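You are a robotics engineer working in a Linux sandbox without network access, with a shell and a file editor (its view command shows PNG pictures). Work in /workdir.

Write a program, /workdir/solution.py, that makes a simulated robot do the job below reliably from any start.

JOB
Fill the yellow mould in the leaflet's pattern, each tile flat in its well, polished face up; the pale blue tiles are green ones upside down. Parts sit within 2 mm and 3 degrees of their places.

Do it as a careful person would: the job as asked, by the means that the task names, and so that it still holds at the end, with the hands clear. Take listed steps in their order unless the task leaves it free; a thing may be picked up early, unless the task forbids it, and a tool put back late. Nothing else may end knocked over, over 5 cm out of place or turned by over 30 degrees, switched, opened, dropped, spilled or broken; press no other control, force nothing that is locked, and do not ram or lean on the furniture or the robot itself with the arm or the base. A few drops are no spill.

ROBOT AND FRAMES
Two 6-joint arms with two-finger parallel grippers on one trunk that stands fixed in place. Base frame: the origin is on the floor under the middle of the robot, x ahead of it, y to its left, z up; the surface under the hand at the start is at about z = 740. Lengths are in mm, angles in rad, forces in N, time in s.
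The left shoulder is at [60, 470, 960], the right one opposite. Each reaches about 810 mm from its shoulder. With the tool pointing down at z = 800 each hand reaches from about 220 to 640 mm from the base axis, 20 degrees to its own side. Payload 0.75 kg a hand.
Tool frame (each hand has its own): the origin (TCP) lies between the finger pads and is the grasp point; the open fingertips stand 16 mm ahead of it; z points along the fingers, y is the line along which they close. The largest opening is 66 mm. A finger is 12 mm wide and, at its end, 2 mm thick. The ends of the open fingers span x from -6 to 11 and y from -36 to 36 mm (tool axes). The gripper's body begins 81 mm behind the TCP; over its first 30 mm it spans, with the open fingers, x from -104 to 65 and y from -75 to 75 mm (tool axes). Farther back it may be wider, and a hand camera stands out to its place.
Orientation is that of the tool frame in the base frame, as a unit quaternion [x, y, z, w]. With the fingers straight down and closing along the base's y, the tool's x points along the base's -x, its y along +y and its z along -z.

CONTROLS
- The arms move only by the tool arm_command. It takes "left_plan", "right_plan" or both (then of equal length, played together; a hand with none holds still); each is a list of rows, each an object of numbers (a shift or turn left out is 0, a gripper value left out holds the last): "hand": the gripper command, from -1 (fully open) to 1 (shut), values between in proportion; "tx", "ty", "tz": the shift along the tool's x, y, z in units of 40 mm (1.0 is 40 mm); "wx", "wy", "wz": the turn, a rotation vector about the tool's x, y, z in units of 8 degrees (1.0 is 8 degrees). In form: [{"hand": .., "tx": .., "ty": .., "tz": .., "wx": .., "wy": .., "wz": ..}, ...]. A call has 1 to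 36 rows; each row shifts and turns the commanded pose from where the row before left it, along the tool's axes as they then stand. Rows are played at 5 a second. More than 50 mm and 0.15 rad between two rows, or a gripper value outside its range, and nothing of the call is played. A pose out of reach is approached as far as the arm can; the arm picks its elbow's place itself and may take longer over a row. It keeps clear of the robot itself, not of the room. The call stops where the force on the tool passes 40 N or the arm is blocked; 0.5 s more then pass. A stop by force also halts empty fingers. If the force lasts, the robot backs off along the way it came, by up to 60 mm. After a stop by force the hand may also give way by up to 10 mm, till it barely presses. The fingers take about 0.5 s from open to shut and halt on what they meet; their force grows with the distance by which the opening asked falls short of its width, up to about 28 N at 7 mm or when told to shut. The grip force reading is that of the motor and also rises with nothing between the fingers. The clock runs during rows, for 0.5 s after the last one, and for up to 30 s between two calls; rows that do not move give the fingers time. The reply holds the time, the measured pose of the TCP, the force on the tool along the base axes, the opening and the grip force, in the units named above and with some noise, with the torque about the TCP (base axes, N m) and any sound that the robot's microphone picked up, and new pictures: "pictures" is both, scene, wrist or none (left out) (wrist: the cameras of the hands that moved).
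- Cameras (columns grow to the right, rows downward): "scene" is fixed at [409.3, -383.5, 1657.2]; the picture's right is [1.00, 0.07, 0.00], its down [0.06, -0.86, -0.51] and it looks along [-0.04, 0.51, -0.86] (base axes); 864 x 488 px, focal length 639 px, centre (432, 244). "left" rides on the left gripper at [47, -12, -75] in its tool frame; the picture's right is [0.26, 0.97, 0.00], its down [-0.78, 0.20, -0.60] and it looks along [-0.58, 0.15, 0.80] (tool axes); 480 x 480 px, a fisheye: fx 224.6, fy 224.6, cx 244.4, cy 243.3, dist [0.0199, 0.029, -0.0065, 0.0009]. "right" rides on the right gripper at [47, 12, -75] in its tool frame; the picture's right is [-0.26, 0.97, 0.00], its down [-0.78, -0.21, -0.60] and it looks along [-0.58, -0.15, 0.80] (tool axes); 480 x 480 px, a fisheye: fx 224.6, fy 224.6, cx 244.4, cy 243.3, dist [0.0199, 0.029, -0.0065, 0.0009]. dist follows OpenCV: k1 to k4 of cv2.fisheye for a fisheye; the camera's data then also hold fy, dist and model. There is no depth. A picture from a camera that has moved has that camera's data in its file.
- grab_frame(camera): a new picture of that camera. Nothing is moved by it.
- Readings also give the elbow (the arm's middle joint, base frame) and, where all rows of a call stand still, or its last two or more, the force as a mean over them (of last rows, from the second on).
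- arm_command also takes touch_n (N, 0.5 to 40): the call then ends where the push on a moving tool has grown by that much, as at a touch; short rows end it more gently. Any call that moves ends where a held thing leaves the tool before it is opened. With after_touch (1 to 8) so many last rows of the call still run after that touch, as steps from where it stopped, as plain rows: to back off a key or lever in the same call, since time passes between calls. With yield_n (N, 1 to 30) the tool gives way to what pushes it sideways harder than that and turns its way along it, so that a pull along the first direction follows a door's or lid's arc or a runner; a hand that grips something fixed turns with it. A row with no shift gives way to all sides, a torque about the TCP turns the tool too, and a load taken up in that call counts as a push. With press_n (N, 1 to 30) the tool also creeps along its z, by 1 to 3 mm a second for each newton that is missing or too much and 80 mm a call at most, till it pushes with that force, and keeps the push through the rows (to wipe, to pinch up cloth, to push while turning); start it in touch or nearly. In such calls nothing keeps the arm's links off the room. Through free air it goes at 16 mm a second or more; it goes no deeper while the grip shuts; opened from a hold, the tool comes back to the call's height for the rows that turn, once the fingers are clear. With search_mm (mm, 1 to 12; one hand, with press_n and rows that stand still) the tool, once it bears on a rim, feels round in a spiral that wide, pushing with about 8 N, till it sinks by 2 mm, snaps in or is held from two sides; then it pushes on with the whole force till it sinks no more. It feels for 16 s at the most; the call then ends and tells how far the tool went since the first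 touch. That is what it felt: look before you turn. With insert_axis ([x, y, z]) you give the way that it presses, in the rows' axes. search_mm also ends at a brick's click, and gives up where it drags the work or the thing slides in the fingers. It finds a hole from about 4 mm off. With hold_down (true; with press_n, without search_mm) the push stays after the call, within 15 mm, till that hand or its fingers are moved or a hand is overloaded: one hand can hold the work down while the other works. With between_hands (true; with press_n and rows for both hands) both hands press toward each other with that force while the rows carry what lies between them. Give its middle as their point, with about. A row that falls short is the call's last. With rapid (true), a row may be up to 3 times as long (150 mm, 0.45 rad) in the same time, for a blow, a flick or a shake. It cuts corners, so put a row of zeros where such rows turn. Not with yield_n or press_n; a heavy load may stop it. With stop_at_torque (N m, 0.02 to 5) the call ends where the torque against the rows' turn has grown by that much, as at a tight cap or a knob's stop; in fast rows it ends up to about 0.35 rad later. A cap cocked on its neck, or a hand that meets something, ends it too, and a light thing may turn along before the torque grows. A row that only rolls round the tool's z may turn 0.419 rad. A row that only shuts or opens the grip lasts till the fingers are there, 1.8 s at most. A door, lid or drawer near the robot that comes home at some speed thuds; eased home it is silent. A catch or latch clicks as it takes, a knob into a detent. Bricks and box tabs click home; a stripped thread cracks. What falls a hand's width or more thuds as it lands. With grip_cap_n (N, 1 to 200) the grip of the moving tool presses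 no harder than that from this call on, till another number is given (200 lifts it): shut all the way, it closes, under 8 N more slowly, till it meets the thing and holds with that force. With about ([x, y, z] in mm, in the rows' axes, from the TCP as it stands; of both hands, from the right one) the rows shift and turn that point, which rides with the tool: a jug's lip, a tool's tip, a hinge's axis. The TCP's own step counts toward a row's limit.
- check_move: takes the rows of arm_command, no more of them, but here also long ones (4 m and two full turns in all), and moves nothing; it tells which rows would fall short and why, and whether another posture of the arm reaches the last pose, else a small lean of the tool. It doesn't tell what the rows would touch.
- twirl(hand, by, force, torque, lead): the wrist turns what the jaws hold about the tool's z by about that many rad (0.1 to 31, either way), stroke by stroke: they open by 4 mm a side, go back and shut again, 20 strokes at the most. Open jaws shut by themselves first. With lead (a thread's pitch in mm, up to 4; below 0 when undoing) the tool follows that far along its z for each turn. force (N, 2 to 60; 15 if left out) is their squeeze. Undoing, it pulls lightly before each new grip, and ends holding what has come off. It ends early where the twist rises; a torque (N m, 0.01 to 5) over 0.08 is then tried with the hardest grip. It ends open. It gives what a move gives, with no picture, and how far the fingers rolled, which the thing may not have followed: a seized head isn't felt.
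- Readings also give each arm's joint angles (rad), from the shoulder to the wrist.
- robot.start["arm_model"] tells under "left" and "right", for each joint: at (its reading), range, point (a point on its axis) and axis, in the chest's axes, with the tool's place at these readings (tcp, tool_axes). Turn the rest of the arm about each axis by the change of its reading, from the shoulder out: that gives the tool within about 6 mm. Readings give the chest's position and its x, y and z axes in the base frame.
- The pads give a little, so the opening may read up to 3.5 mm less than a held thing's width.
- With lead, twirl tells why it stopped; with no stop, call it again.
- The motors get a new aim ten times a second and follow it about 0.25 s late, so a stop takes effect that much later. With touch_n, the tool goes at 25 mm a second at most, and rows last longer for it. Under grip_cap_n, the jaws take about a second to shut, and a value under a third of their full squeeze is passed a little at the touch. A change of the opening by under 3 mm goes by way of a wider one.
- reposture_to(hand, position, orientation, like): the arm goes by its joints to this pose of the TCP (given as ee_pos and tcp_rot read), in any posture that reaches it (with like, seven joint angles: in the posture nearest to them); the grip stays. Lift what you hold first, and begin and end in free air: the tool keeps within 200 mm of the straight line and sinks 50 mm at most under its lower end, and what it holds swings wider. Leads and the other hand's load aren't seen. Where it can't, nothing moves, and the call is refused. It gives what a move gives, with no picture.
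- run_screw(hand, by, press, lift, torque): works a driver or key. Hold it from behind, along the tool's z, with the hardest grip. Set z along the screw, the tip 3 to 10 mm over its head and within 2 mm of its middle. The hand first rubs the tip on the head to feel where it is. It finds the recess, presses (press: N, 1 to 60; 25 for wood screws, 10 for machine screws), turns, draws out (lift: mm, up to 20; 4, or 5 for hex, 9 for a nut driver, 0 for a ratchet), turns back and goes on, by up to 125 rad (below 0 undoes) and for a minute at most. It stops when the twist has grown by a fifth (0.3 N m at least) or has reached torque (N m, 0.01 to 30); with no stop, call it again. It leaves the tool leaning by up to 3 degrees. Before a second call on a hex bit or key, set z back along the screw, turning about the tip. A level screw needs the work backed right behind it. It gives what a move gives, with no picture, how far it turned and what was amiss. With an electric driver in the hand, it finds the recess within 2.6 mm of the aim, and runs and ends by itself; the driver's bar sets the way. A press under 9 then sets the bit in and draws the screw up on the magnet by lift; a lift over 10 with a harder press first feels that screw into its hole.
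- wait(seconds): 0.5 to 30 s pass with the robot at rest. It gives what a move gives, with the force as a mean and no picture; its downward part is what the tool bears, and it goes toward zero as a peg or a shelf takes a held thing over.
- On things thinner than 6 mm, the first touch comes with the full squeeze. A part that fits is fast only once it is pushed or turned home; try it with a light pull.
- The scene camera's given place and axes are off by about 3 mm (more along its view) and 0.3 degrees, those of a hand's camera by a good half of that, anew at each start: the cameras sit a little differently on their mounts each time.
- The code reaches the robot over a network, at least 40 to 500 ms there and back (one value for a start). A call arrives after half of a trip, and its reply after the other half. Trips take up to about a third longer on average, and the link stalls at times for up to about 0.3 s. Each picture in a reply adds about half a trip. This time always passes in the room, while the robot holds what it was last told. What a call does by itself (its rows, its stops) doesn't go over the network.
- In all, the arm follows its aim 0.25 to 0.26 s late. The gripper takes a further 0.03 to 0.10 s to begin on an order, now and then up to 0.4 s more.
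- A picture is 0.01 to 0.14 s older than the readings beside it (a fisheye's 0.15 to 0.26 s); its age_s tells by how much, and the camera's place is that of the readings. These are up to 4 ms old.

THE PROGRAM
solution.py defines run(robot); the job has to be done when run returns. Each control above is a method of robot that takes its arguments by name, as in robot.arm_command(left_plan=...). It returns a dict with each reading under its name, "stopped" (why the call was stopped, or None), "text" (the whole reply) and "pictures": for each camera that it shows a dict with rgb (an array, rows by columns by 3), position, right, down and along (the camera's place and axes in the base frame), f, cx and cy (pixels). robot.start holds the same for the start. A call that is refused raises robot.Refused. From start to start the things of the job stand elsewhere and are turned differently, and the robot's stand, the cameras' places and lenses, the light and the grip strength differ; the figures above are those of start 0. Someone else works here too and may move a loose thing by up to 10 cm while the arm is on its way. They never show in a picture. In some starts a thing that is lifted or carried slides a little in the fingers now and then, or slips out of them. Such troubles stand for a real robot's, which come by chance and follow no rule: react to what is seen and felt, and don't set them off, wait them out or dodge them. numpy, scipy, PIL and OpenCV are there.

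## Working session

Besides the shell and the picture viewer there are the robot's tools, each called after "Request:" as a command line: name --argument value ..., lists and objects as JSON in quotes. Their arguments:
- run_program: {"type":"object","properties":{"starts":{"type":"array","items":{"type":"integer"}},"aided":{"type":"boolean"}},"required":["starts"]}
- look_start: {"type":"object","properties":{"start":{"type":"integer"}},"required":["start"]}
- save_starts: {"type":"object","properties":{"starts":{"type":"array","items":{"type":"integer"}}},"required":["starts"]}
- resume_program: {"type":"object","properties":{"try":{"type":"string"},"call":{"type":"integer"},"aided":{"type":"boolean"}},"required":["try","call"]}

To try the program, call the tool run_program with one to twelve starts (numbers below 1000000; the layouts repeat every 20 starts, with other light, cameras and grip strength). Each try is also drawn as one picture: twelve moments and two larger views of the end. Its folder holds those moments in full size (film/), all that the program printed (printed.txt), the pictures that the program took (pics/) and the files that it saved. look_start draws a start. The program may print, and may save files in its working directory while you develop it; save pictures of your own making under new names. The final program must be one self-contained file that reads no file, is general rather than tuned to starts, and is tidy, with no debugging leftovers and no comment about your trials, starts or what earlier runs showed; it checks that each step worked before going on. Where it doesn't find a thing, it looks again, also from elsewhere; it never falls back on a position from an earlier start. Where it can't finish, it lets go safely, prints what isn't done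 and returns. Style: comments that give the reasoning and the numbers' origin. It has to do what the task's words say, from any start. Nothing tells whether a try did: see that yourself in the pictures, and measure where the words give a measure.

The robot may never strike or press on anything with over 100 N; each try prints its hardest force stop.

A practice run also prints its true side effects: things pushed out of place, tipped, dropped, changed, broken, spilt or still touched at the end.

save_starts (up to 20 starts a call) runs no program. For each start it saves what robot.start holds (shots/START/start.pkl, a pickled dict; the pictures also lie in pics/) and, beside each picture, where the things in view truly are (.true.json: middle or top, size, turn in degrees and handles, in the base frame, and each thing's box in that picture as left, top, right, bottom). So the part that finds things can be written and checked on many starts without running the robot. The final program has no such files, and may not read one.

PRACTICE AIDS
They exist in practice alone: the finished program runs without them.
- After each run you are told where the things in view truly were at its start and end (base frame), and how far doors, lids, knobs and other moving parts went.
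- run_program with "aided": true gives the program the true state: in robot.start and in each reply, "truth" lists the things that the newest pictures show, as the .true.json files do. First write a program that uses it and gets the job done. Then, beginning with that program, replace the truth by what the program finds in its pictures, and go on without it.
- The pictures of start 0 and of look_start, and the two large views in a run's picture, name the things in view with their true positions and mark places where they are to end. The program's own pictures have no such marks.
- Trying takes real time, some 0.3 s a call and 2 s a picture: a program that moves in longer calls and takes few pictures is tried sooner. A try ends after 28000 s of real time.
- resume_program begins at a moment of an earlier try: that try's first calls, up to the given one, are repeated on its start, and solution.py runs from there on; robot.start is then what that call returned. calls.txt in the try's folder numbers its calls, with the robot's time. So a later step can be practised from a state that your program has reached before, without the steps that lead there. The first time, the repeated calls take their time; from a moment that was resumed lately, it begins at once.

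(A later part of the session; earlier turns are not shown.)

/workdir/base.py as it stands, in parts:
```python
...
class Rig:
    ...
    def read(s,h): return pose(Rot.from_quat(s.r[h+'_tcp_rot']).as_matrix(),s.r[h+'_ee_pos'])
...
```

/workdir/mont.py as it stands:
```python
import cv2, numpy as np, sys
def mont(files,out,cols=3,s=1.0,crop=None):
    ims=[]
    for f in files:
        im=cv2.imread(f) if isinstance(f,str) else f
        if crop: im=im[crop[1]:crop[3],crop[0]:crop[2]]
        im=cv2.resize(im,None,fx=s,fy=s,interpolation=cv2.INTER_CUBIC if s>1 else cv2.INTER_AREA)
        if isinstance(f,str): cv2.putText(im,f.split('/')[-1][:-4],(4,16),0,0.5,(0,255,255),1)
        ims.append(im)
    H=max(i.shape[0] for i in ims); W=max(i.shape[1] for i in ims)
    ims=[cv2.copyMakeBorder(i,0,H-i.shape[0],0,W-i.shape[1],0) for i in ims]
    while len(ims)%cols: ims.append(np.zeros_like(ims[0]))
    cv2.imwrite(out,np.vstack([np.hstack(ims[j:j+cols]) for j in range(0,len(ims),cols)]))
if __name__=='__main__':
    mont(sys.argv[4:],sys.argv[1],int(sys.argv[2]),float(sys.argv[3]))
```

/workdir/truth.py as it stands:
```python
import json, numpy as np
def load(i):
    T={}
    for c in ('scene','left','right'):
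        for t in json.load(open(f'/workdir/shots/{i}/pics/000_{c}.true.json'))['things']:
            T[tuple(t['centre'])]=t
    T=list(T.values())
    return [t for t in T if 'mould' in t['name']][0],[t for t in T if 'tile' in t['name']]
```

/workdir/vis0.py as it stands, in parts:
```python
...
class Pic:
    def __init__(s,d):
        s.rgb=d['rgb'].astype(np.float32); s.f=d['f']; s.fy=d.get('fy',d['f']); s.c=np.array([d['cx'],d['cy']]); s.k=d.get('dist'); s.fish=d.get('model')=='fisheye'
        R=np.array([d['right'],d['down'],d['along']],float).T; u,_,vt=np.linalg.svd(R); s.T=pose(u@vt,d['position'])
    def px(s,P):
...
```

```bash
mkdir -p /workdir/src; cd /workdir; cat > src/a_geom.py <<'E'
import itertools

import cv2
import numpy as np
from scipy.ndimage import gaussian_filter1d
from scipy.spatial.transform import Rotation

DEG = np.pi / 180
UP = np.array([0.0, 0.0, 1.0])

# Sizes in mm, measured in close hand-camera pictures. Heights are above the floor.
TABLE = 740.0
HALF = {"tile": np.array([24.0, 24.0, 4.0]),
        "mould": np.array([110.0, 110.0, 4.0]),
        "rack": np.array([160.0, 85.0, 2.0])}
PITCH = 51.0                 # from well to well; a well is 49.5 wide
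RIM_INSIDE = 101.2           # from the mould's middle to the inside of its rim
RIB_TOP = TABLE + 7.4
WELL_FLOOR = TABLE + 3.0
RAIL_TOP = TABLE + 16.0
BEVEL = 0.5                  # radius of a tile's edges
SLOTS = [(x, y) for x in (-120, -40, 40, 120) for y in (-44, 44)]   # tile places on a rack
TIP = np.array([3.3, 0.0, 16.6])   # middle of the fingers' end edges in the tool frame
TIP_HALF = 5.0                     # half the length of that edge


# ---------------------------------------------------------------- geometry

def pose(R, p):
    T = np.eye(4)
    T[:3, :3], T[:3, 3] = R, p
    return T


def shift(x, y, z):
    return pose(np.eye(3), (x, y, z))


def inv(T):
    return pose(T[:3, :3].T, -T[:3, :3].T @ T[:3, 3])


def rot(v):
    return cv2.Rodrigues(np.asarray(v, float))[0]


def rotvec(R):
    return Rotation.from_matrix(R).as_rotvec()


def turn(x, y, z):
    return pose(rot((x, y, z)), np.zeros(3))


def flat(x, y, z, yaw):
    return pose(rot(UP * yaw), (x, y, z))


def apply(T, P):
    return np.asarray(P, float) @ T[:3, :3].T + T[:3, 3]


def yaw_of(T):
    return np.arctan2(T[1, 0], T[0, 0])


def tilt_of(T):
    return np.arccos(np.clip(T[2, 2], -1, 1))


def wrap(angle, period=2 * np.pi):
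    return (angle + period / 2) % period - period / 2


def difference(A, B):
    """The shift and the turn (base axes) that take pose B to pose A."""
    return np.r_[A[:3, 3] - B[:3, 3], rotvec(A[:3, :3] @ B[:3, :3].T)]


def moved(T, d):
    """The inverse of difference: T shifted and turned about its own origin."""
    return pose(rot(d[3:]) @ T[:3, :3], T[:3, 3] + d[:3])


def raised(T, dz):
    return shift(0, 0, dz) @ T


def distance(A, B):
    return np.linalg.norm(A[:2, 3] - B[:2, 3])


def unit(v):
    return v / (np.linalg.norm(v, axis=-1, keepdims=True) + 1e-12)


def orthonormal(columns):
    u, _, vt = np.linalg.svd(np.array(columns, float).T)
    return u @ vt


class Thing:
    """A tile, the mould or a rack: a box whose pose T is that of its middle, z up."""

    def __init__(self, kind, T, colour=None):
        self.kind, self.T, self.half = kind, T, HALF[kind]
        self.colour = colour or kind   # of the upper face
        self.doubt = 4.0               # mm by which T may be off
        self.well = None               # a tile's well, once it lies there
        self.filled = {}               # the mould's wells that hold a tile


E
cat > src/b_vision.py <<'E'
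# ---------------------------------------------------------------- pictures

# Colours as (mean log brightness, log red/green, log green/blue) relative to the table, which
# takes out each camera's exposure and cast: the mean and the spread seen over many pictures.
COLOURS = {"table": ((-0.03, 0.00, 0.00), (0.20, 0.04, 0.04)),
           "mould": ((-0.15, 0.30, 0.62), (0.35, 0.11, 0.24)),
           "red": ((-0.53, 0.54, 0.11), (0.30, 0.17, 0.08)),
           "green": ((-0.58, -0.27, -0.01), (0.35, 0.10, 0.05)),
           "blue": ((0.15, -0.16, -0.18), (0.28, 0.05, 0.05)),
           "cream": ((0.33, -0.02, 0.04), (0.13, 0.035, 0.04)),
           "rack": ((-0.85, 0.10, 0.10), (0.30, 0.06, 0.06)),
           "robot": ((-1.30, -0.04, -0.04), (0.45, 0.07, 0.07))}
LABEL = {name: i for i, name in enumerate(COLOURS)}
TILE_COLOURS = ("red", "green", "blue", "cream")
OPPONENT = np.array([[1 / 3, 1 / 3, 1 / 3], [1, -1, 0], [0, 1, -1]])

# A finger in the tool frame, y counted outward from its pad: three straight pieces of its
# outline as the hand camera sees it (fitted to 40 cameras' pictures), and a hull around it.
FINGER_LINES = [((7.0, 0.2, 16.6), (0.5, 0.2, 16.6), 6),
                ((-3.2, 0.64, 12.0), (-23.1, 6.06, -43.4), 28),
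                ((13.5, 13.8, -9.6), (8.45, 4.5, 14.1), 20)]
FINGER_HULL = np.array([(8.6, 0, 17), (-2, 0, 17), (8.4, 4, 17), (15, 16.5, -16), (22, 27, -30),
                        (26, 34, -48), (30, 40, -72), (-34, 8, -72), (26, 8, -72)], float)
IMAGE_CIRCLE = 262   # px; beyond it a hand camera's picture is dim or black
BODY_ROW = 435       # the gripper's body fills a hand camera's picture below this row

STEP, RIDGE = 0, 1


class Picture:
    def __init__(self, data):
        self.rgb = data["rgb"].astype(np.float32)
        self.focal = np.array([data["f"], data.get("fy", data["f"])])
        self.centre = np.array([data["cx"], data["cy"]])
        self.dist = data["dist"] if data.get("model") == "fisheye" else None
        self.T = pose(orthonormal([data["right"], data["down"], data["along"]]), data["position"])
        self.table = np.array([147.0, 138.0, 132.0])   # the table's colour in this camera
        self.usable = np.ones(self.rgb.shape[:2], np.float32)

    def project(self, P):
        """Pixels of points given in the camera's own frame."""
        if self.dist is None:
            return P[..., :2] / np.maximum(P[..., 2:], 1e-6) * self.focal + self.centre
        r = np.hypot(P[..., 0], P[..., 1]) + 1e-9
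        angle = np.minimum(np.arctan2(r, P[..., 2]), 1.6)
        bent = angle * np.polyval([*self.dist[::-1], 1], angle ** 2)
        return P[..., :2] * (bent / r)[..., None] * self.focal + self.centre

    def pixels(self, P):
        """Pixels of points given in the frame that the camera's pose T is given in."""
        return self.project(apply(inv(self.T), P))

    def sample(self, image, uv):
        grid = uv.astype(np.float32).reshape(len(uv), -1, 2)
        out = cv2.remap(image, grid[..., 0], grid[..., 1], cv2.INTER_LINEAR)
        return out.reshape(uv.shape[:-1] + image.shape[2:])

    def hide_gripper(self, mount, opening):
        rows, cols = np.indices(self.usable.shape)
        mask = np.hypot(cols - self.centre[0], rows - self.centre[1]) < IMAGE_CIRCLE
        mask = (mask & (rows < BODY_ROW)).astype(np.uint8)
        ends = np.array(list(itertools.combinations(FINGER_HULL, 2)))
        steps = np.linspace(0, 1, 24)[:, None, None]
        finger = ends[:, 0] * steps + ends[:, 1] * (1 - steps) + (0, opening / 2, 0)
        for side in (-1, 1):
            uv = self.project(apply(inv(mount), finger.reshape(-1, 3) * (1, side, 1)))
            cv2.fillConvexPoly(mask, cv2.convexHull(np.round(uv).astype(np.int32)), 0)
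        self.usable = cv2.erode(mask, np.ones((5, 5)), borderValue=0).astype(np.float32)

    def balance(self, patch):
        """Learns the table's colour from the bright, greyish ones of these points on it."""
        rgb = self.sample(self.rgb, self.pixels(patch)).reshape(-1, 3)
        level = rgb.mean(1)
        greyish = (level > 70) & (np.ptp(rgb, axis=1) < 0.4 * level)
        if greyish.sum() > 30:
            self.table = np.median(rgb[greyish], axis=0)

    def shade(self, rgb):
        return np.log((rgb + 4) / (self.table + 4)) @ OPPONENT.T

    def labels(self, P):
        """The colour class at these points; -1 where the picture doesn't show them."""
        uv = self.pixels(P)
        shade = self.shade(self.sample(cv2.GaussianBlur(self.rgb, (0, 0), 0.7), uv))
        cost = [(((shade - mean) / spread) ** 2).sum(-1) + 2 * np.log(spread).sum()
                for mean, spread in COLOURS.values()]
        return np.where(self.sample(self.usable, uv) > 0.99, np.argmin(cost, axis=0), -1)

    def edge_strength(self, uv, normal, kind, reach):
        """Offsets along each normal, up to reach px, and how clear an edge lies at each."""
        s = np.arange(-reach - 3.5, reach + 3.51, 0.5)
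        line = uv[:, None] + normal[:, None] * s[:, None]
        along = normal[:, None, ::-1] * (1, -1)
        rgb = np.mean([self.sample(self.rgb, line + along * a) for a in (-1.5, -0.5, 0.5, 1.5)], 0)
        rgb = rgb / (rgb.mean(1, keepdims=True) + 15) @ OPPONENT.T
        # Hue counts more than brightness: shadows and sheen change only the latter.
        slope = gaussian_filter1d(rgb, 1.7, axis=1, order=1) * (2, 3, 3)
        ridge = -8 * gaussian_filter1d(rgb[..., 0], 2.0, axis=1, order=2)
        strength = np.where(kind[:, None] == RIDGE, ridge, np.linalg.norm(slope, axis=2))
        strength *= self.sample(self.usable, line) > 0.99
        return s[6:-6], strength[:, 6:-6]

    def find_edges(self, uv, normal, kind, reach):
        """Offset of the best edge near each point, and a weight for it (0: none there)."""
        s, strength = self.edge_strength(uv, normal, kind, reach)
        left, mid, right = strength[:, :-2], strength[:, 1:-1], strength[:, 2:]
        peak = (mid > left) & (mid >= right) & (left > 0) & (right > 0)
        nearness = np.exp(-0.7 * (s[1:-1] / reach) ** 2)
        best = np.argmax(peak * np.tanh(np.abs(mid) / 0.12) * nearness, axis=1)
        left, mid, right, peak = (a[np.arange(len(uv)), best] for a in (left, mid, right, peak))
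        offset = s[1:-1][best] + 0.25 * (left - right) / np.minimum(left - 2 * mid + right, -1e-9)
        return offset, peak * np.clip((mid - 0.02) / 0.06, 0, 1)


def outline(thing, eye):
    """Rows of (point, direction, kind, weight, side) on the edges seen from eye, in its frame."""
    rows = []

    def add(side, across, height, half, gap, kind=STEP, weight=1.0, keep=None):
        along = np.linspace(-half, half, int(2 * half / gap) + 1)
        along = along if keep is None else along[[keep(a) for a in along]]
        R = rot(UP * side * np.pi / 2)
        P = np.c_[np.full_like(along, across), along, np.full_like(along, height)] @ R.T
        rows.append(np.c_[P, np.tile([*R[:, 1], kind, weight, side], (len(P), 1))])

    def empty(side, across, along):
        x, y, _ = rot(UP * side * np.pi / 2) @ (across, along, 0)
        return (int(x // PITCH) + 2, int(y // PITCH) + 2) not in thing.filled

    for side in range(4):
        out, _, above = rot(-UP * side * np.pi / 2) @ eye
        a, b, h = thing.half[side % 2], thing.half[1 - side % 2], thing.half[2]
        gap, bevel = (2.0, BEVEL) if thing.kind == "tile" else (4.0, 0.0)
        # A side that faces the eye shows its lower edge, and its upper one as a crease; a well
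        # hides the lower edge, and the blue face stands out better than its dark sides.
        only_top = thing.well is not None or thing.colour == "blue"
        lower = out > a and not only_top
        height = -h + bevel if lower else h - bevel
        ray = unit(np.array([a - out, height - above]))
        add(side, a - bevel - bevel * ray[1], height + bevel * ray[0], b - 3, gap)
        if lower and (out - a) > 0.12 * above and thing.kind != "rack":
            add(side, a - bevel / 3, h - bevel / 3, b - 3, 2 * gap, weight=0.4)
        if thing.kind == "mould":
            if out < RIM_INSIDE - 15:
                add(side, RIM_INSIDE, h, 97, 4, keep=lambda s: empty(side, 90, s))
            for rib in (-PITCH, 0, PITCH) if side < 2 else ():
                add(side, rib, RIB_TOP - TABLE - h, 97, 4, RIDGE, keep=lambda s: (
                    abs(wrap(s, PITCH)) > 4 and empty(side, rib - 9, s) and empty(side, rib + 9, s)))
    return np.vstack(rows)


def hidden(P, eye, tiles):
    """Which of these points lie behind one of the tiles, or closely beside it."""
    out = np.zeros(len(P), bool)
    for tile in tiles:
        start = apply(inv(tile.T), eye)
        ray = apply(inv(tile.T), P) - start + 1e-9
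        half = tile.half + (0.9, 0.9, 0)
        a, b = (-half - start) / ray, (half - start) / ray
        enter, leave = np.minimum(a, b).max(1), np.maximum(a, b).min(1)
        out |= (enter < leave) & (enter < 1) & (leave > 0)
    return out


def edge_terms(pic, P, D, kind, reach):
    """For points P on edges along D: pixels, normals, and each offset's change with the point."""
    uv = pic.pixels(P)
    normal = unit((pic.pixels(P + 0.1 * D) - uv)[:, ::-1] * (1, -1))
    slope = np.stack([((pic.pixels(P + 0.1 * e) - uv) * normal).sum(1) * 10 for e in np.eye(3)], 1)
    offset, weight = pic.find_edges(uv, normal, kind, reach)
    return uv, slope, offset, weight


def fit(pic, camera_doubt, doubts, tiles=(), reaches=(6, 4, 2.5, 1.5, 1.5)):
    """Moves the camera (pic.T) and the things until their edges lie on those in the picture.

    camera_doubt and each value of doubts {thing: ...} give how far x, y, z and the turns about
    them may be off. tiles may hide edges. Returns for each thing the share of its visible edge
    points that were found within 0.8 px, side by side (nan for a side out of sight).
    """
    things = list(doubts)
    spread = np.concatenate([camera_doubt] + [doubts[t] for t in things]) + 1e-6
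    before = [pic.T] + [t.T for t in things]
    shares = {}
    for reach in reaches:
        eye = pic.T[:3, 3]
        terms = []
        for i, thing in enumerate(things):
            rows = outline(thing, apply(inv(thing.T), eye))
            P = apply(thing.T, rows[:, :3])
            seen = pic.sample(pic.usable, pic.pixels(P)[:, None])[:, 0] > 0.99
            seen &= ~hidden(P, eye, [t for t in tiles if t is not thing])
            shares[thing] = np.full(4, np.nan)
            if seen.sum() < 8:
                continue
            rows, P = rows[seen], P[seen]
            _, slope, offset, weight = edge_terms(pic, P, rows[:, 3:6] @ thing.T[:3, :3].T,
                                                  rows[:, 6], reach)
            J = np.zeros((len(P), len(spread)))
            J[:, :6] = -np.c_[slope, np.cross(P - eye, slope)]
            J[:, 6 * i + 6:6 * i + 12] = np.c_[slope, np.cross(P - thing.T[:3, 3], slope)]
            terms.append((J * spread, offset, weight * rows[:, 7]))
            for side in range(4):
                main = (rows[:, 8] == side) & (rows[:, 7] == 1) & (rows[:, 6] == STEP)
                if main.sum() >= 4:
                    shares[thing][side] = np.mean((weight[main] > 0) & (abs(offset[main]) < 0.8))
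        if not terms:
            break
        J, offset, weight = (np.concatenate(part) for part in zip(*terms))
        now = [pic.T] + [t.T for t in things]
        strayed = np.concatenate([difference(a, b) for a, b in zip(now, before)]) / spread
        step = robust_step(J, offset, weight, strayed, reach) * spread
        pic.T = moved(pic.T, step[:6])
        for i, thing in enumerate(things):
            thing.T = moved(thing.T, step[6 * i + 6:6 * i + 12])
    return shares


def robust_step(J, offset, weight, strayed, reach):
    """Least squares with a unit prior, in which ever smaller misfits count as outliers."""
    step = np.zeros(J.shape[1])
    for scale in reach * np.array([1, 0.6, 0.4, 0.3, 0.25, 0.25]):
        w = weight / (1 + ((offset - J @ step) / scale) ** 2) ** 2 / max(scale, 0.6) ** 2
        step = np.linalg.solve(J.T @ (J * w[:, None]) + np.eye(len(step)),
                               J.T @ (w * offset) - strayed)
    return step


def fit_mount(pic, mount, opening):
    """The camera's true pose on the gripper, from the fingers' outline; and the share found."""
    P = np.vstack([np.linspace(a, b, n) for a, b, n in FINGER_LINES]) + (0, opening / 2, 0)
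    D = np.vstack([np.tile(unit(np.subtract(b, a)), (n, 1)) for a, b, n in FINGER_LINES])
    P, D = np.vstack([P, P * (1, -1, 1)]), np.vstack([D, D * (1, -1, 1)])
    spread = np.array([1.5, 1.5, 2.0] + [0.17 * DEG] * 3)   # as the robot's description gives it
    pic.T = mount
    for reach in (14, 9, 5, 3, 2, 1.5):
        _, slope, offset, weight = edge_terms(pic, P, D, np.full(len(P), STEP), reach)
        J = -np.c_[slope, np.cross(P - pic.T[:3, 3], slope)] * spread
        step = robust_step(J, offset, weight * 4, difference(pic.T, mount) / spread, reach)
        pic.T = moved(pic.T, step * spread)
    return pic.T, np.mean((weight > 0) & (abs(offset) < 0.8))


def find(pic, colour, top, centre, reach, least=0.55):
    """Where things of this colour, with their top at this height, lie within reach of centre.

    The picture is laid flat on that height and matched with the thing's shape in every turn.
    Returns (score, x, y, yaw), the best first; a perfect match scores 1.
    """
    kind = "tile" if colour in TILE_COLOURS else colour
    a, b = HALF[kind][:2]
    cell, ring = (2.0, 9.0) if kind == "tile" else (3.0, 14.0)
    n = int((np.hypot(a, b) + ring) / cell) + 1
    x, y = (c + cell * np.arange(-m, m + 1) for c, m in
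            zip(centre, (np.broadcast_to(reach, 2) // cell).astype(int) + n))
    labels = pic.labels(np.stack(np.broadcast_arrays(x, y[:, None], top), axis=-1))
    unseen = (labels < 0) | (labels == LABEL["robot"])
    own = labels == LABEL[colour]
    # A large thing has to stand on the table; what lies around a tile is merely not tile.
    other = ~own & ~unseen if kind == "tile" else np.isin(labels, (LABEL["table"], LABEL["cream"]))
    inside = np.where(unseen, 0.25, np.where(own, 1, -0.5)).astype(np.float32)
    outside = np.where(unseen, 0.4, np.where(other, 1, -1.0 * own)).astype(np.float32)
    gx, gy = np.meshgrid(*[cell * np.arange(-n, n + 1)] * 2)
    yaws = np.arange(0, 180 if a != b else 90, 5 if kind == "tile" else 2) * DEG
    scores = []
    for yaw in yaws:
        u, v = gx * np.cos(yaw) + gy * np.sin(yaw), gy * np.cos(yaw) - gx * np.sin(yaw)
        out = np.maximum(abs(u) - a, abs(v) - b)
        body = (out < -1) & ((out > -10) | (kind == "tile"))
        around = (out > 2) & (out < ring)
        scores.append(sum(cv2.matchTemplate(image, (part / part.sum()).astype(np.float32),
                                            cv2.TM_CCORR) * share
                          for image, part, share in ((inside, body, 0.6), (outside, around, 0.4))))
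    best, which = np.max(scores, axis=0), np.argmax(scores, axis=0)
    found = []
    while best.max() > least:
        row, col = np.unravel_index(best.argmax(), best.shape)
        found.append((float(best[row, col]), x[col + n], y[row + n], yaws[which[row, col]]))
        cv2.circle(best, (int(col), int(row)), int(1.6 * b / cell), -1, -1)
    return found


E
cat > dev.py <<'E'
import pickle, json, glob, sys, time
for f in sorted(glob.glob('/workdir/src/[a-y]_*.py')): exec(compile(open(f).read(),f,'exec'))
np.set_printoptions(precision=2, suppress=True, linewidth=170)
from mont import mont
from truth import load
def start(i): return pickle.load(open(f'/workdir/shots/{i}/start.pkl','rb'))
def loadpic(f):
    d=json.load(open(f[:-4]+'.json')); d['rgb']=cv2.imread(f)[...,::-1].copy(); return Picture(d)
PATCH=np.stack(np.broadcast_arrays(np.arange(330,660,6.),np.arange(-330,560,6.)[:,None],740.),-1)
def overlay(pic,things,s=2,tiles=()):
    im=pic.rgb[...,::-1]*(0.6+0.4*pic.usable[...,None]); im=cv2.resize(im.astype(np.uint8),None,fx=s,fy=s,interpolation=cv2.INTER_CUBIC)
    for t in things:
        r=outline(t,apply(inv(t.T),pic.T[:3,3])); P=apply(t.T,r[:,:3]); k=~hidden(P,pic.T[:3,3],[x for x in tiles if x is not t])
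        for u in pic.pixels(P[k]): cv2.circle(im,tuple(int(((a+.5)*s-.5)*16) for a in u),10,(255,255,0),-1,cv2.LINE_AA,4)
    return im
E
cat > t12.py <<'E'
from dev import *
for i in range(20):
    st=start(i); m,ts=load(i); p=Picture(st['pictures']['scene']); p.balance(PATCH); t0=time.time()
    C,Rr=(450,100),(330,580)
    f=find(p,'mould',748,C,Rr,.3); s=f'{i} M '+' '.join(f"{a[0]:.2f}({a[1]-m['centre'][0]:.0f},{a[2]-m['centre'][1]:.0f},{wrap(a[3]/DEG-m['yaw'],90):.0f})" for a in f)
    s+=' R '+' '.join(f"{a[0]:.2f}({a[1]:.0f},{a[2]:.0f},{a[3]/DEG:.0f})" for a in find(p,'rack',744,C,Rr,.3)[:3])
    good=[];bad=[]
    for c in TILE_COLOURS:
        for a in find(p,c,764,C,Rr):
            d=min(np.hypot(a[1]-t['centre'][0],a[2]-t['centre'][1]) for t in ts); (good if d<20 else bad).append((c[0],round(a[0],2),round(d)))
    print(s,'| tiles',len(good),min(g[1] for g in good),max(g[2] for g in good),bad,round(time.time()-t0,1))
    o=''
    for h in('left','right'):
        p=Picture(st['pictures'][h]); M=pose(orthonormal(st['arm_model'][h]['tool_axes']),st[h+'_ee_pos']); X0=inv(M)@p.T
        X,sh=fit_mount(p,X0,st[h+'_gripper_width']); o+=f' {X[:3,3]} {sh:.2f}'
    if i<4: print(o)
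E
python3 t12.py
```

```text
0 M 0.85(2,-4,1) 0.37(-46,-553,-3) 0.37(257,-532,-3) 0.37(-292,71,-5) 0.34(-292,-436,-9) 0.34(-286,377,-9) 0.33(-280,-262,-15) 0.32(-217,-595,17) 0.32(-103,440,7) 0.31(56,-694,29) 0.31(365,-694,5) R 0.80(450,-68,172) 0.62(465,502,14) 0.48(303,-47,172) | tiles 13 0.8 8 [('r', 0.98, 81), ('c', 0.69, 295), ('c', 0.64, 224), ('c', 0.63, 160), ('c', 0.62, 331), ('c', 0.59, 190), ('c', 0.56, 121)] 3.8
 [ 46.19 -10.88 -74.19] 0.96 [ 46.07  13.93 -75.56] 0.99
1 M 0.92(4,8,0) 0.37(-161,575,10) 0.35(-368,317,-8) 0.33(-326,518,12) R 0.80(426,397,174) 0.65(474,-152,0) 0.51(288,412,174) | tiles 15 0.76 14 [('r', 0.85, 75), ('r', 0.58, 186), ('r', 0.55, 122), ('g', 0.62, 192), ('g', 0.58, 132), ('b', 0.68, 131), ('b', 0.64, 147), ('b', 0.62, 205), ('b', 0.62, 231), ('b', 0.62, 254), ('b', 0.61, 144), ('b', 0.61, 184), ('b', 0.61, 171), ('b', 0.61, 153), ('b', 0.55, 283), ('c', 0.72, 191), ('c', 0.65, 248), ('c', 0.63, 165), ('c', 0.58, 201), ('c', 0.56, 251)] 2.5
 [ 46.16 -11.18 -76.27] 0.98 [ 45.77  12.66 -74.28] 1.00
2 M 0.70(5,-3,-1) 0.39(-238,612,7) 0.38(-241,-498,7) 0.37(-238,222,7) 0.37(-238,405,7) 0.37(-241,48,7) 0.35(-241,-129,7) 0.35(-238,-324,3) 0.34(284,231,-21) R 0.58(426,-206,12) 0.55(426,352,2) 0.45(294,-236,14) | tiles 15 0.73 10 [('g', 0.58, 178), ('c', 0.78, 263), ('c', 0.64, 227), ('c', 0.61, 140), ('c', 0.6, 184), ('c', 0.55, 228)] 2.7
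 [ 49.01 -10.99 -76.8 ] 0.97 [ 49.48  10.66 -77.48] 1.00
3 M 0.84(5,-6,0) 0.37(-124,-579,32) 0.37(-373,54,-44) 0.35(-373,-285,-44) 0.34(-295,-537,32) 0.33(-244,-87,-14) 0.32(-136,513,-30) 0.30(-427,-117,32) R 0.88(513,-197,6) 0.65(546,394,178) 0.51(369,-212,6) | tiles 15 0.66 11 [('r', 0.99, 81), ('c', 0.7, 167), ('c', 0.63, 163), ('c', 0.57, 189), ('c', 0.56, 266)] 2.5
 [ 48.2  -14.03 -77.58] 0.99 [ 45.04  13.72 -71.54] 1.00
4 M 0.89(1,2,0) 0.35(-254,-484,-40) 0.35(-308,560,6) 0.35(337,-406,-26) 0.34(43,-565,18) 0.34(-308,95,6) 0.34(-308,335,6) 0.33(-308,-82,6) 0.32(352,-580,10) 0.30(-308,-268,4) R 0.71(387,-152,4) 0.63(432,394,170) 0.53(243,-164,4) | tiles 15 0.74 7 [('r', 0.94, 81), ('g', 0.7, 276), ('g', 0.58, 148), ('c', 0.65, 222), ('c', 0.64, 237), ('c', 0.63, 197), ('c', 0.62, 180), ('c', 0.61, 260), ('c', 0.6, 258), ('c', 0.6, 120)] 2.7
5 M 0.88(-6,1,1) 0.37(-159,520,15) 0.37(15,577,15) 0.36(183,634,15) 0.33(-330,478,7) 0.31(-402,637,-7) 0.31(-231,682,33) 0.30(-381,-410,-15) R 0.73(522,298,12) 0.63(459,-236,4) 0.43(489,439,12) | tiles 15 0.6 7 [('r', 0.79, 76), ('b', 0.59, 106), ('b', 0.55, 155), ('c', 0.68, 101), ('c', 0.64, 179), ('c', 0.6, 274)] 2.4
6 M 0.93(6,6,0) 0.37(-135,582,32) 0.33(-300,525,36) 0.31(-366,282,-24) R 0.91(537,400,172) 0.70(537,-182,10) 0.53(396,421,172) | tiles 15 0.79 13 [('r', 0.87, 80), ('b', 0.58, 229), ('b', 0.57, 106), ('b', 0.57, 107), ('b', 0.56, 282), ('b', 0.55, 139), ('c', 0.59, 165)] 2.6
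7 M 0.91(2,-2,0) 0.37(-25,481,10) 0.37(158,505,10) 0.37(344,529,10) 0.36(-298,250,2) 0.34(-199,457,10) R 0.88(498,361,2) 0.65(465,-167,168) 0.49(354,358,0) | tiles 15 0.8 6 [('r', 0.79, 82), ('r', 0.58, 243), ('g', 0.57, 218), ('b', 0.69, 201), ('b', 0.65, 149), ('b', 0.64, 183), ('b', 0.63, 288), ('b', 0.62, 153), ('b', 0.61, 210), ('b', 0.6, 210), ('b', 0.57, 241), ('b', 0.56, 253), ('b', 0.55, 129), ('c', 0.64, 242), ('c', 0.59, 147), ('c', 0.58, 138)] 2.5
8 M 0.71(-1,1,0) 0.31(-247,205,-38) R 0.90(426,-143,174) 0.87(381,454,0) 0.57(237,454,0) | tiles 15 0.86 4 [('r', 0.94, 79), ('c', 0.75, 247), ('c', 0.63, 142), ('c', 0.63, 228), ('c', 0.62, 232), ('c', 0.6, 278), ('c', 0.59, 270), ('c', 0.56, 175), ('c', 0.56, 320)] 2.7
9 M 0.87(8,-6,1) 0.38(-274,519,-7) 0.37(-274,267,-7) 0.37(-277,-60,-7) 0.35(-250,-546,27) 0.34(380,378,-43) 0.33(-280,-372,-5) R 0.81(399,-146,6) 0.61(429,379,168) 0.59(258,-161,6) | tiles 15 0.73 13 [('r', 0.94, 87), ('g', 0.77, 285), ('g', 0.63, 162), ('g', 0.59, 270), ('g', 0.58, 283), ('g', 0.58, 236), ('g', 0.56, 221), ('c', 0.65, 243), ('c', 0.65, 173), ('c', 0.63, 130), ('c', 0.62, 203), ('c', 0.61, 278), ('c', 0.57, 230), ('c', 0.55, 149), ('c', 0.55, 219)] 2.4
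10 M 0.91(6,-4,0) 0.37(-51,551,-8) 0.35(-201,461,-8) 0.33(-291,311,-32) 0.31(-336,572,-12) R 0.83(552,367,0) 0.55(411,364,0) 0.54(540,-203,4) | tiles 14 0.55 11 [('r', 0.81, 87), ('g', 0.6, 76), ('g', 0.58, 119), ('g', 0.57, 77), ('b', 0.55, 117), ('c', 0.65, 228), ('c', 0.64, 114), ('c', 0.6, 137), ('c', 0.58, 103), ('c', 0.56, 132)] 2.8
11 M 0.91(8,-1,0) 0.35(-70,-667,-30) 0.34(-184,464,26) 0.33(-202,-547,-18) 0.33(-166,14,6) R 0.76(408,454,178) 0.64(441,-44,174) 0.51(267,460,178) | tiles 15 0.79 10 [('r', 0.65, 376), ('r', 0.64, 76), ('r', 0.56, 198), ('g', 0.61, 222), ('g', 0.55, 126), ('c', 0.68, 170), ('c', 0.63, 278), ('c', 0.62, 122), ('c', 0.62, 222)] 2.8
12 M 0.81(-4,2,-1) 0.38(-298,416,-3) 0.37(-298,-436,-3) 0.37(-298,-256,-3) 0.37(-298,-52,-3) 0.37(-298,137,-3) 0.33(-295,-610,-1) 0.31(353,-298,19) 0.30(353,425,39) R 0.67(426,-77,2) 0.60(432,481,172) 0.50(291,-83,2) | tiles 15 0.73 12 [('r', 0.88, 73), ('r', 0.6, 386), ('r', 0.59, 456), ('g', 0.6, 154), ('c', 0.62, 90), ('c', 0.62, 214), ('c', 0.6, 185), ('c', 0.6, 133), ('c', 0.59, 162), ('c', 0.57, 147)] 2.1
13 M 0.90(9,1,1) 0.37(-312,250,-25) 0.34(-315,76,-25) 0.34(-264,472,7) 0.34(-117,-686,13) 0.32(87,-674,-9) 0.32(-312,-98,-25) 0.32(-207,-536,33) 0.31(-366,-398,7) 0.30(-360,-686,3) R 0.83(531,493,174) 0.60(474,-62,4) 0.53(396,508,174) | tiles 15 0.74 11 [('r', 0.77, 80), ('r', 0.57, 175), ('r', 0.56, 123), ('r', 0.56, 202), ('g', 0.63, 219), ('g', 0.59, 115), ('c', 0.73, 157), ('c', 0.65, 242), ('c', 0.63, 124), ('c', 0.58, 234), ('c', 0.55, 143)] 2.0
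14 M 0.87(8,-7,0) 0.33(-280,455,28) 0.33(-205,-454,42) 0.30(-280,-613,40) R 0.81(372,460,0) 0.55(228,457,0) 0.54(411,-80,170) | tiles 15 0.74 16 [('r', 0.77, 94), ('r', 0.69, 462), ('r', 0.67, 375), ('r', 0.62, 273), ('r', 0.59, 352), ('r', 0.58, 212), ('g', 0.58, 265), ('g', 0.56, 322), ('g', 0.55, 228), ('c', 0.65, 297), ('c', 0.63, 263), ('c', 0.62, 165), ('c', 0.61, 226)] 2.1
15 M 0.93(1,3,0) 0.37(-68,594,6) 0.37(109,627,6) 0.36(280,660,6) 0.34(-239,561,8) 0.30(-284,-417,4) R 0.79(390,340,24) 0.65(399,-221,8) 0.46(258,280,24) | tiles 15 0.78 6 [('r', 0.8, 82), ('r', 0.56, 179), ('g', 0.64, 203), ('g', 0.58, 114), ('g', 0.56, 193), ('c', 0.71, 228), ('c', 0.63, 250), ('c', 0.63, 133), ('c', 0.6, 299), ('c', 0.6, 334), ('c', 0.58, 322), ('c', 0.57, 212), ('c', 0.57, 308)] 2.4
16 M 0.93(1,1,0) 0.37(-299,205,8) 0.36(-158,481,28) 0.34(-302,379,8) R 0.92(426,430,0) 0.65(465,-104,166) 0.56(282,427,0) | tiles 15 0.81 6 [('r', 0.82, 78), ('r', 0.62, 330), ('r', 0.57, 262), ('b', 0.68, 157), ('b', 0.65, 237), ('b', 0.64, 125), ('b', 0.64, 136), ('b', 0.63, 207), ('b', 0.63, 143), ('b', 0.62, 152), ('b', 0.62, 182), ('b', 0.62, 226), ('b', 0.62, 208), ('b', 0.61, 176), ('b', 0.57, 124), ('c', 0.65, 244), ('c', 0.59, 183), ('c', 0.56, 177)] 2.6
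17 M 0.94(-1,1,1) 0.37(173,577,13) 0.37(-19,523,13) 0.36(-190,475,13) R 0.89(426,334,176) 0.51(285,343,176) 0.51(426,-254,166) | tiles 14 0.61 10 [('r', 0.73, 77), ('r', 0.6, 277), ('r', 0.58, 237), ('r', 0.57, 264), ('g', 0.61, 141), ('g', 0.57, 246), ('c', 0.66, 144), ('c', 0.65, 234), ('c', 0.63, 144), ('c', 0.63, 236), ('c', 0.57, 235), ('c', 0.56, 234)] 2.1
18 M 0.46(47,-9,0) 0.32(143,159,16) 0.32(-226,-627,0) 0.31(-121,39,-4) 0.30(326,324,20) 0.30(149,354,20) R 0.68(360,-125,4) 0.49(213,-134,4) 0.43(123,412,84) | tiles 12 0.68 12 [('r', 0.96, 79), ('c', 0.67, 248), ('c', 0.63, 162), ('c', 0.62, 181), ('c', 0.61, 285), ('c', 0.57, 351), ('c', 0.57, 194), ('c', 0.56, 342), ('c', 0.55, 183)] 2.5
19 M 0.88(-2,2,0) 0.33(-311,-586,4) 0.32(283,473,-36) 0.31(37,-466,-2) 0.30(-311,446,36) R 0.79(405,-89,2) 0.65(420,409,6) 0.57(267,-92,0) | tiles 15 0.62 5 [('r', 0.84, 465), ('r', 0.81, 77), ('r', 0.71, 430), ('r', 0.62, 344), ('r', 0.56, 358), ('r', 0.55, 349), ('c', 0.66, 191), ('c', 0.66, 224), ('c', 0.61, 239), ('c', 0.59, 143), ('c', 0.57, 233), ('c', 0.56, 237)] 2.7
```

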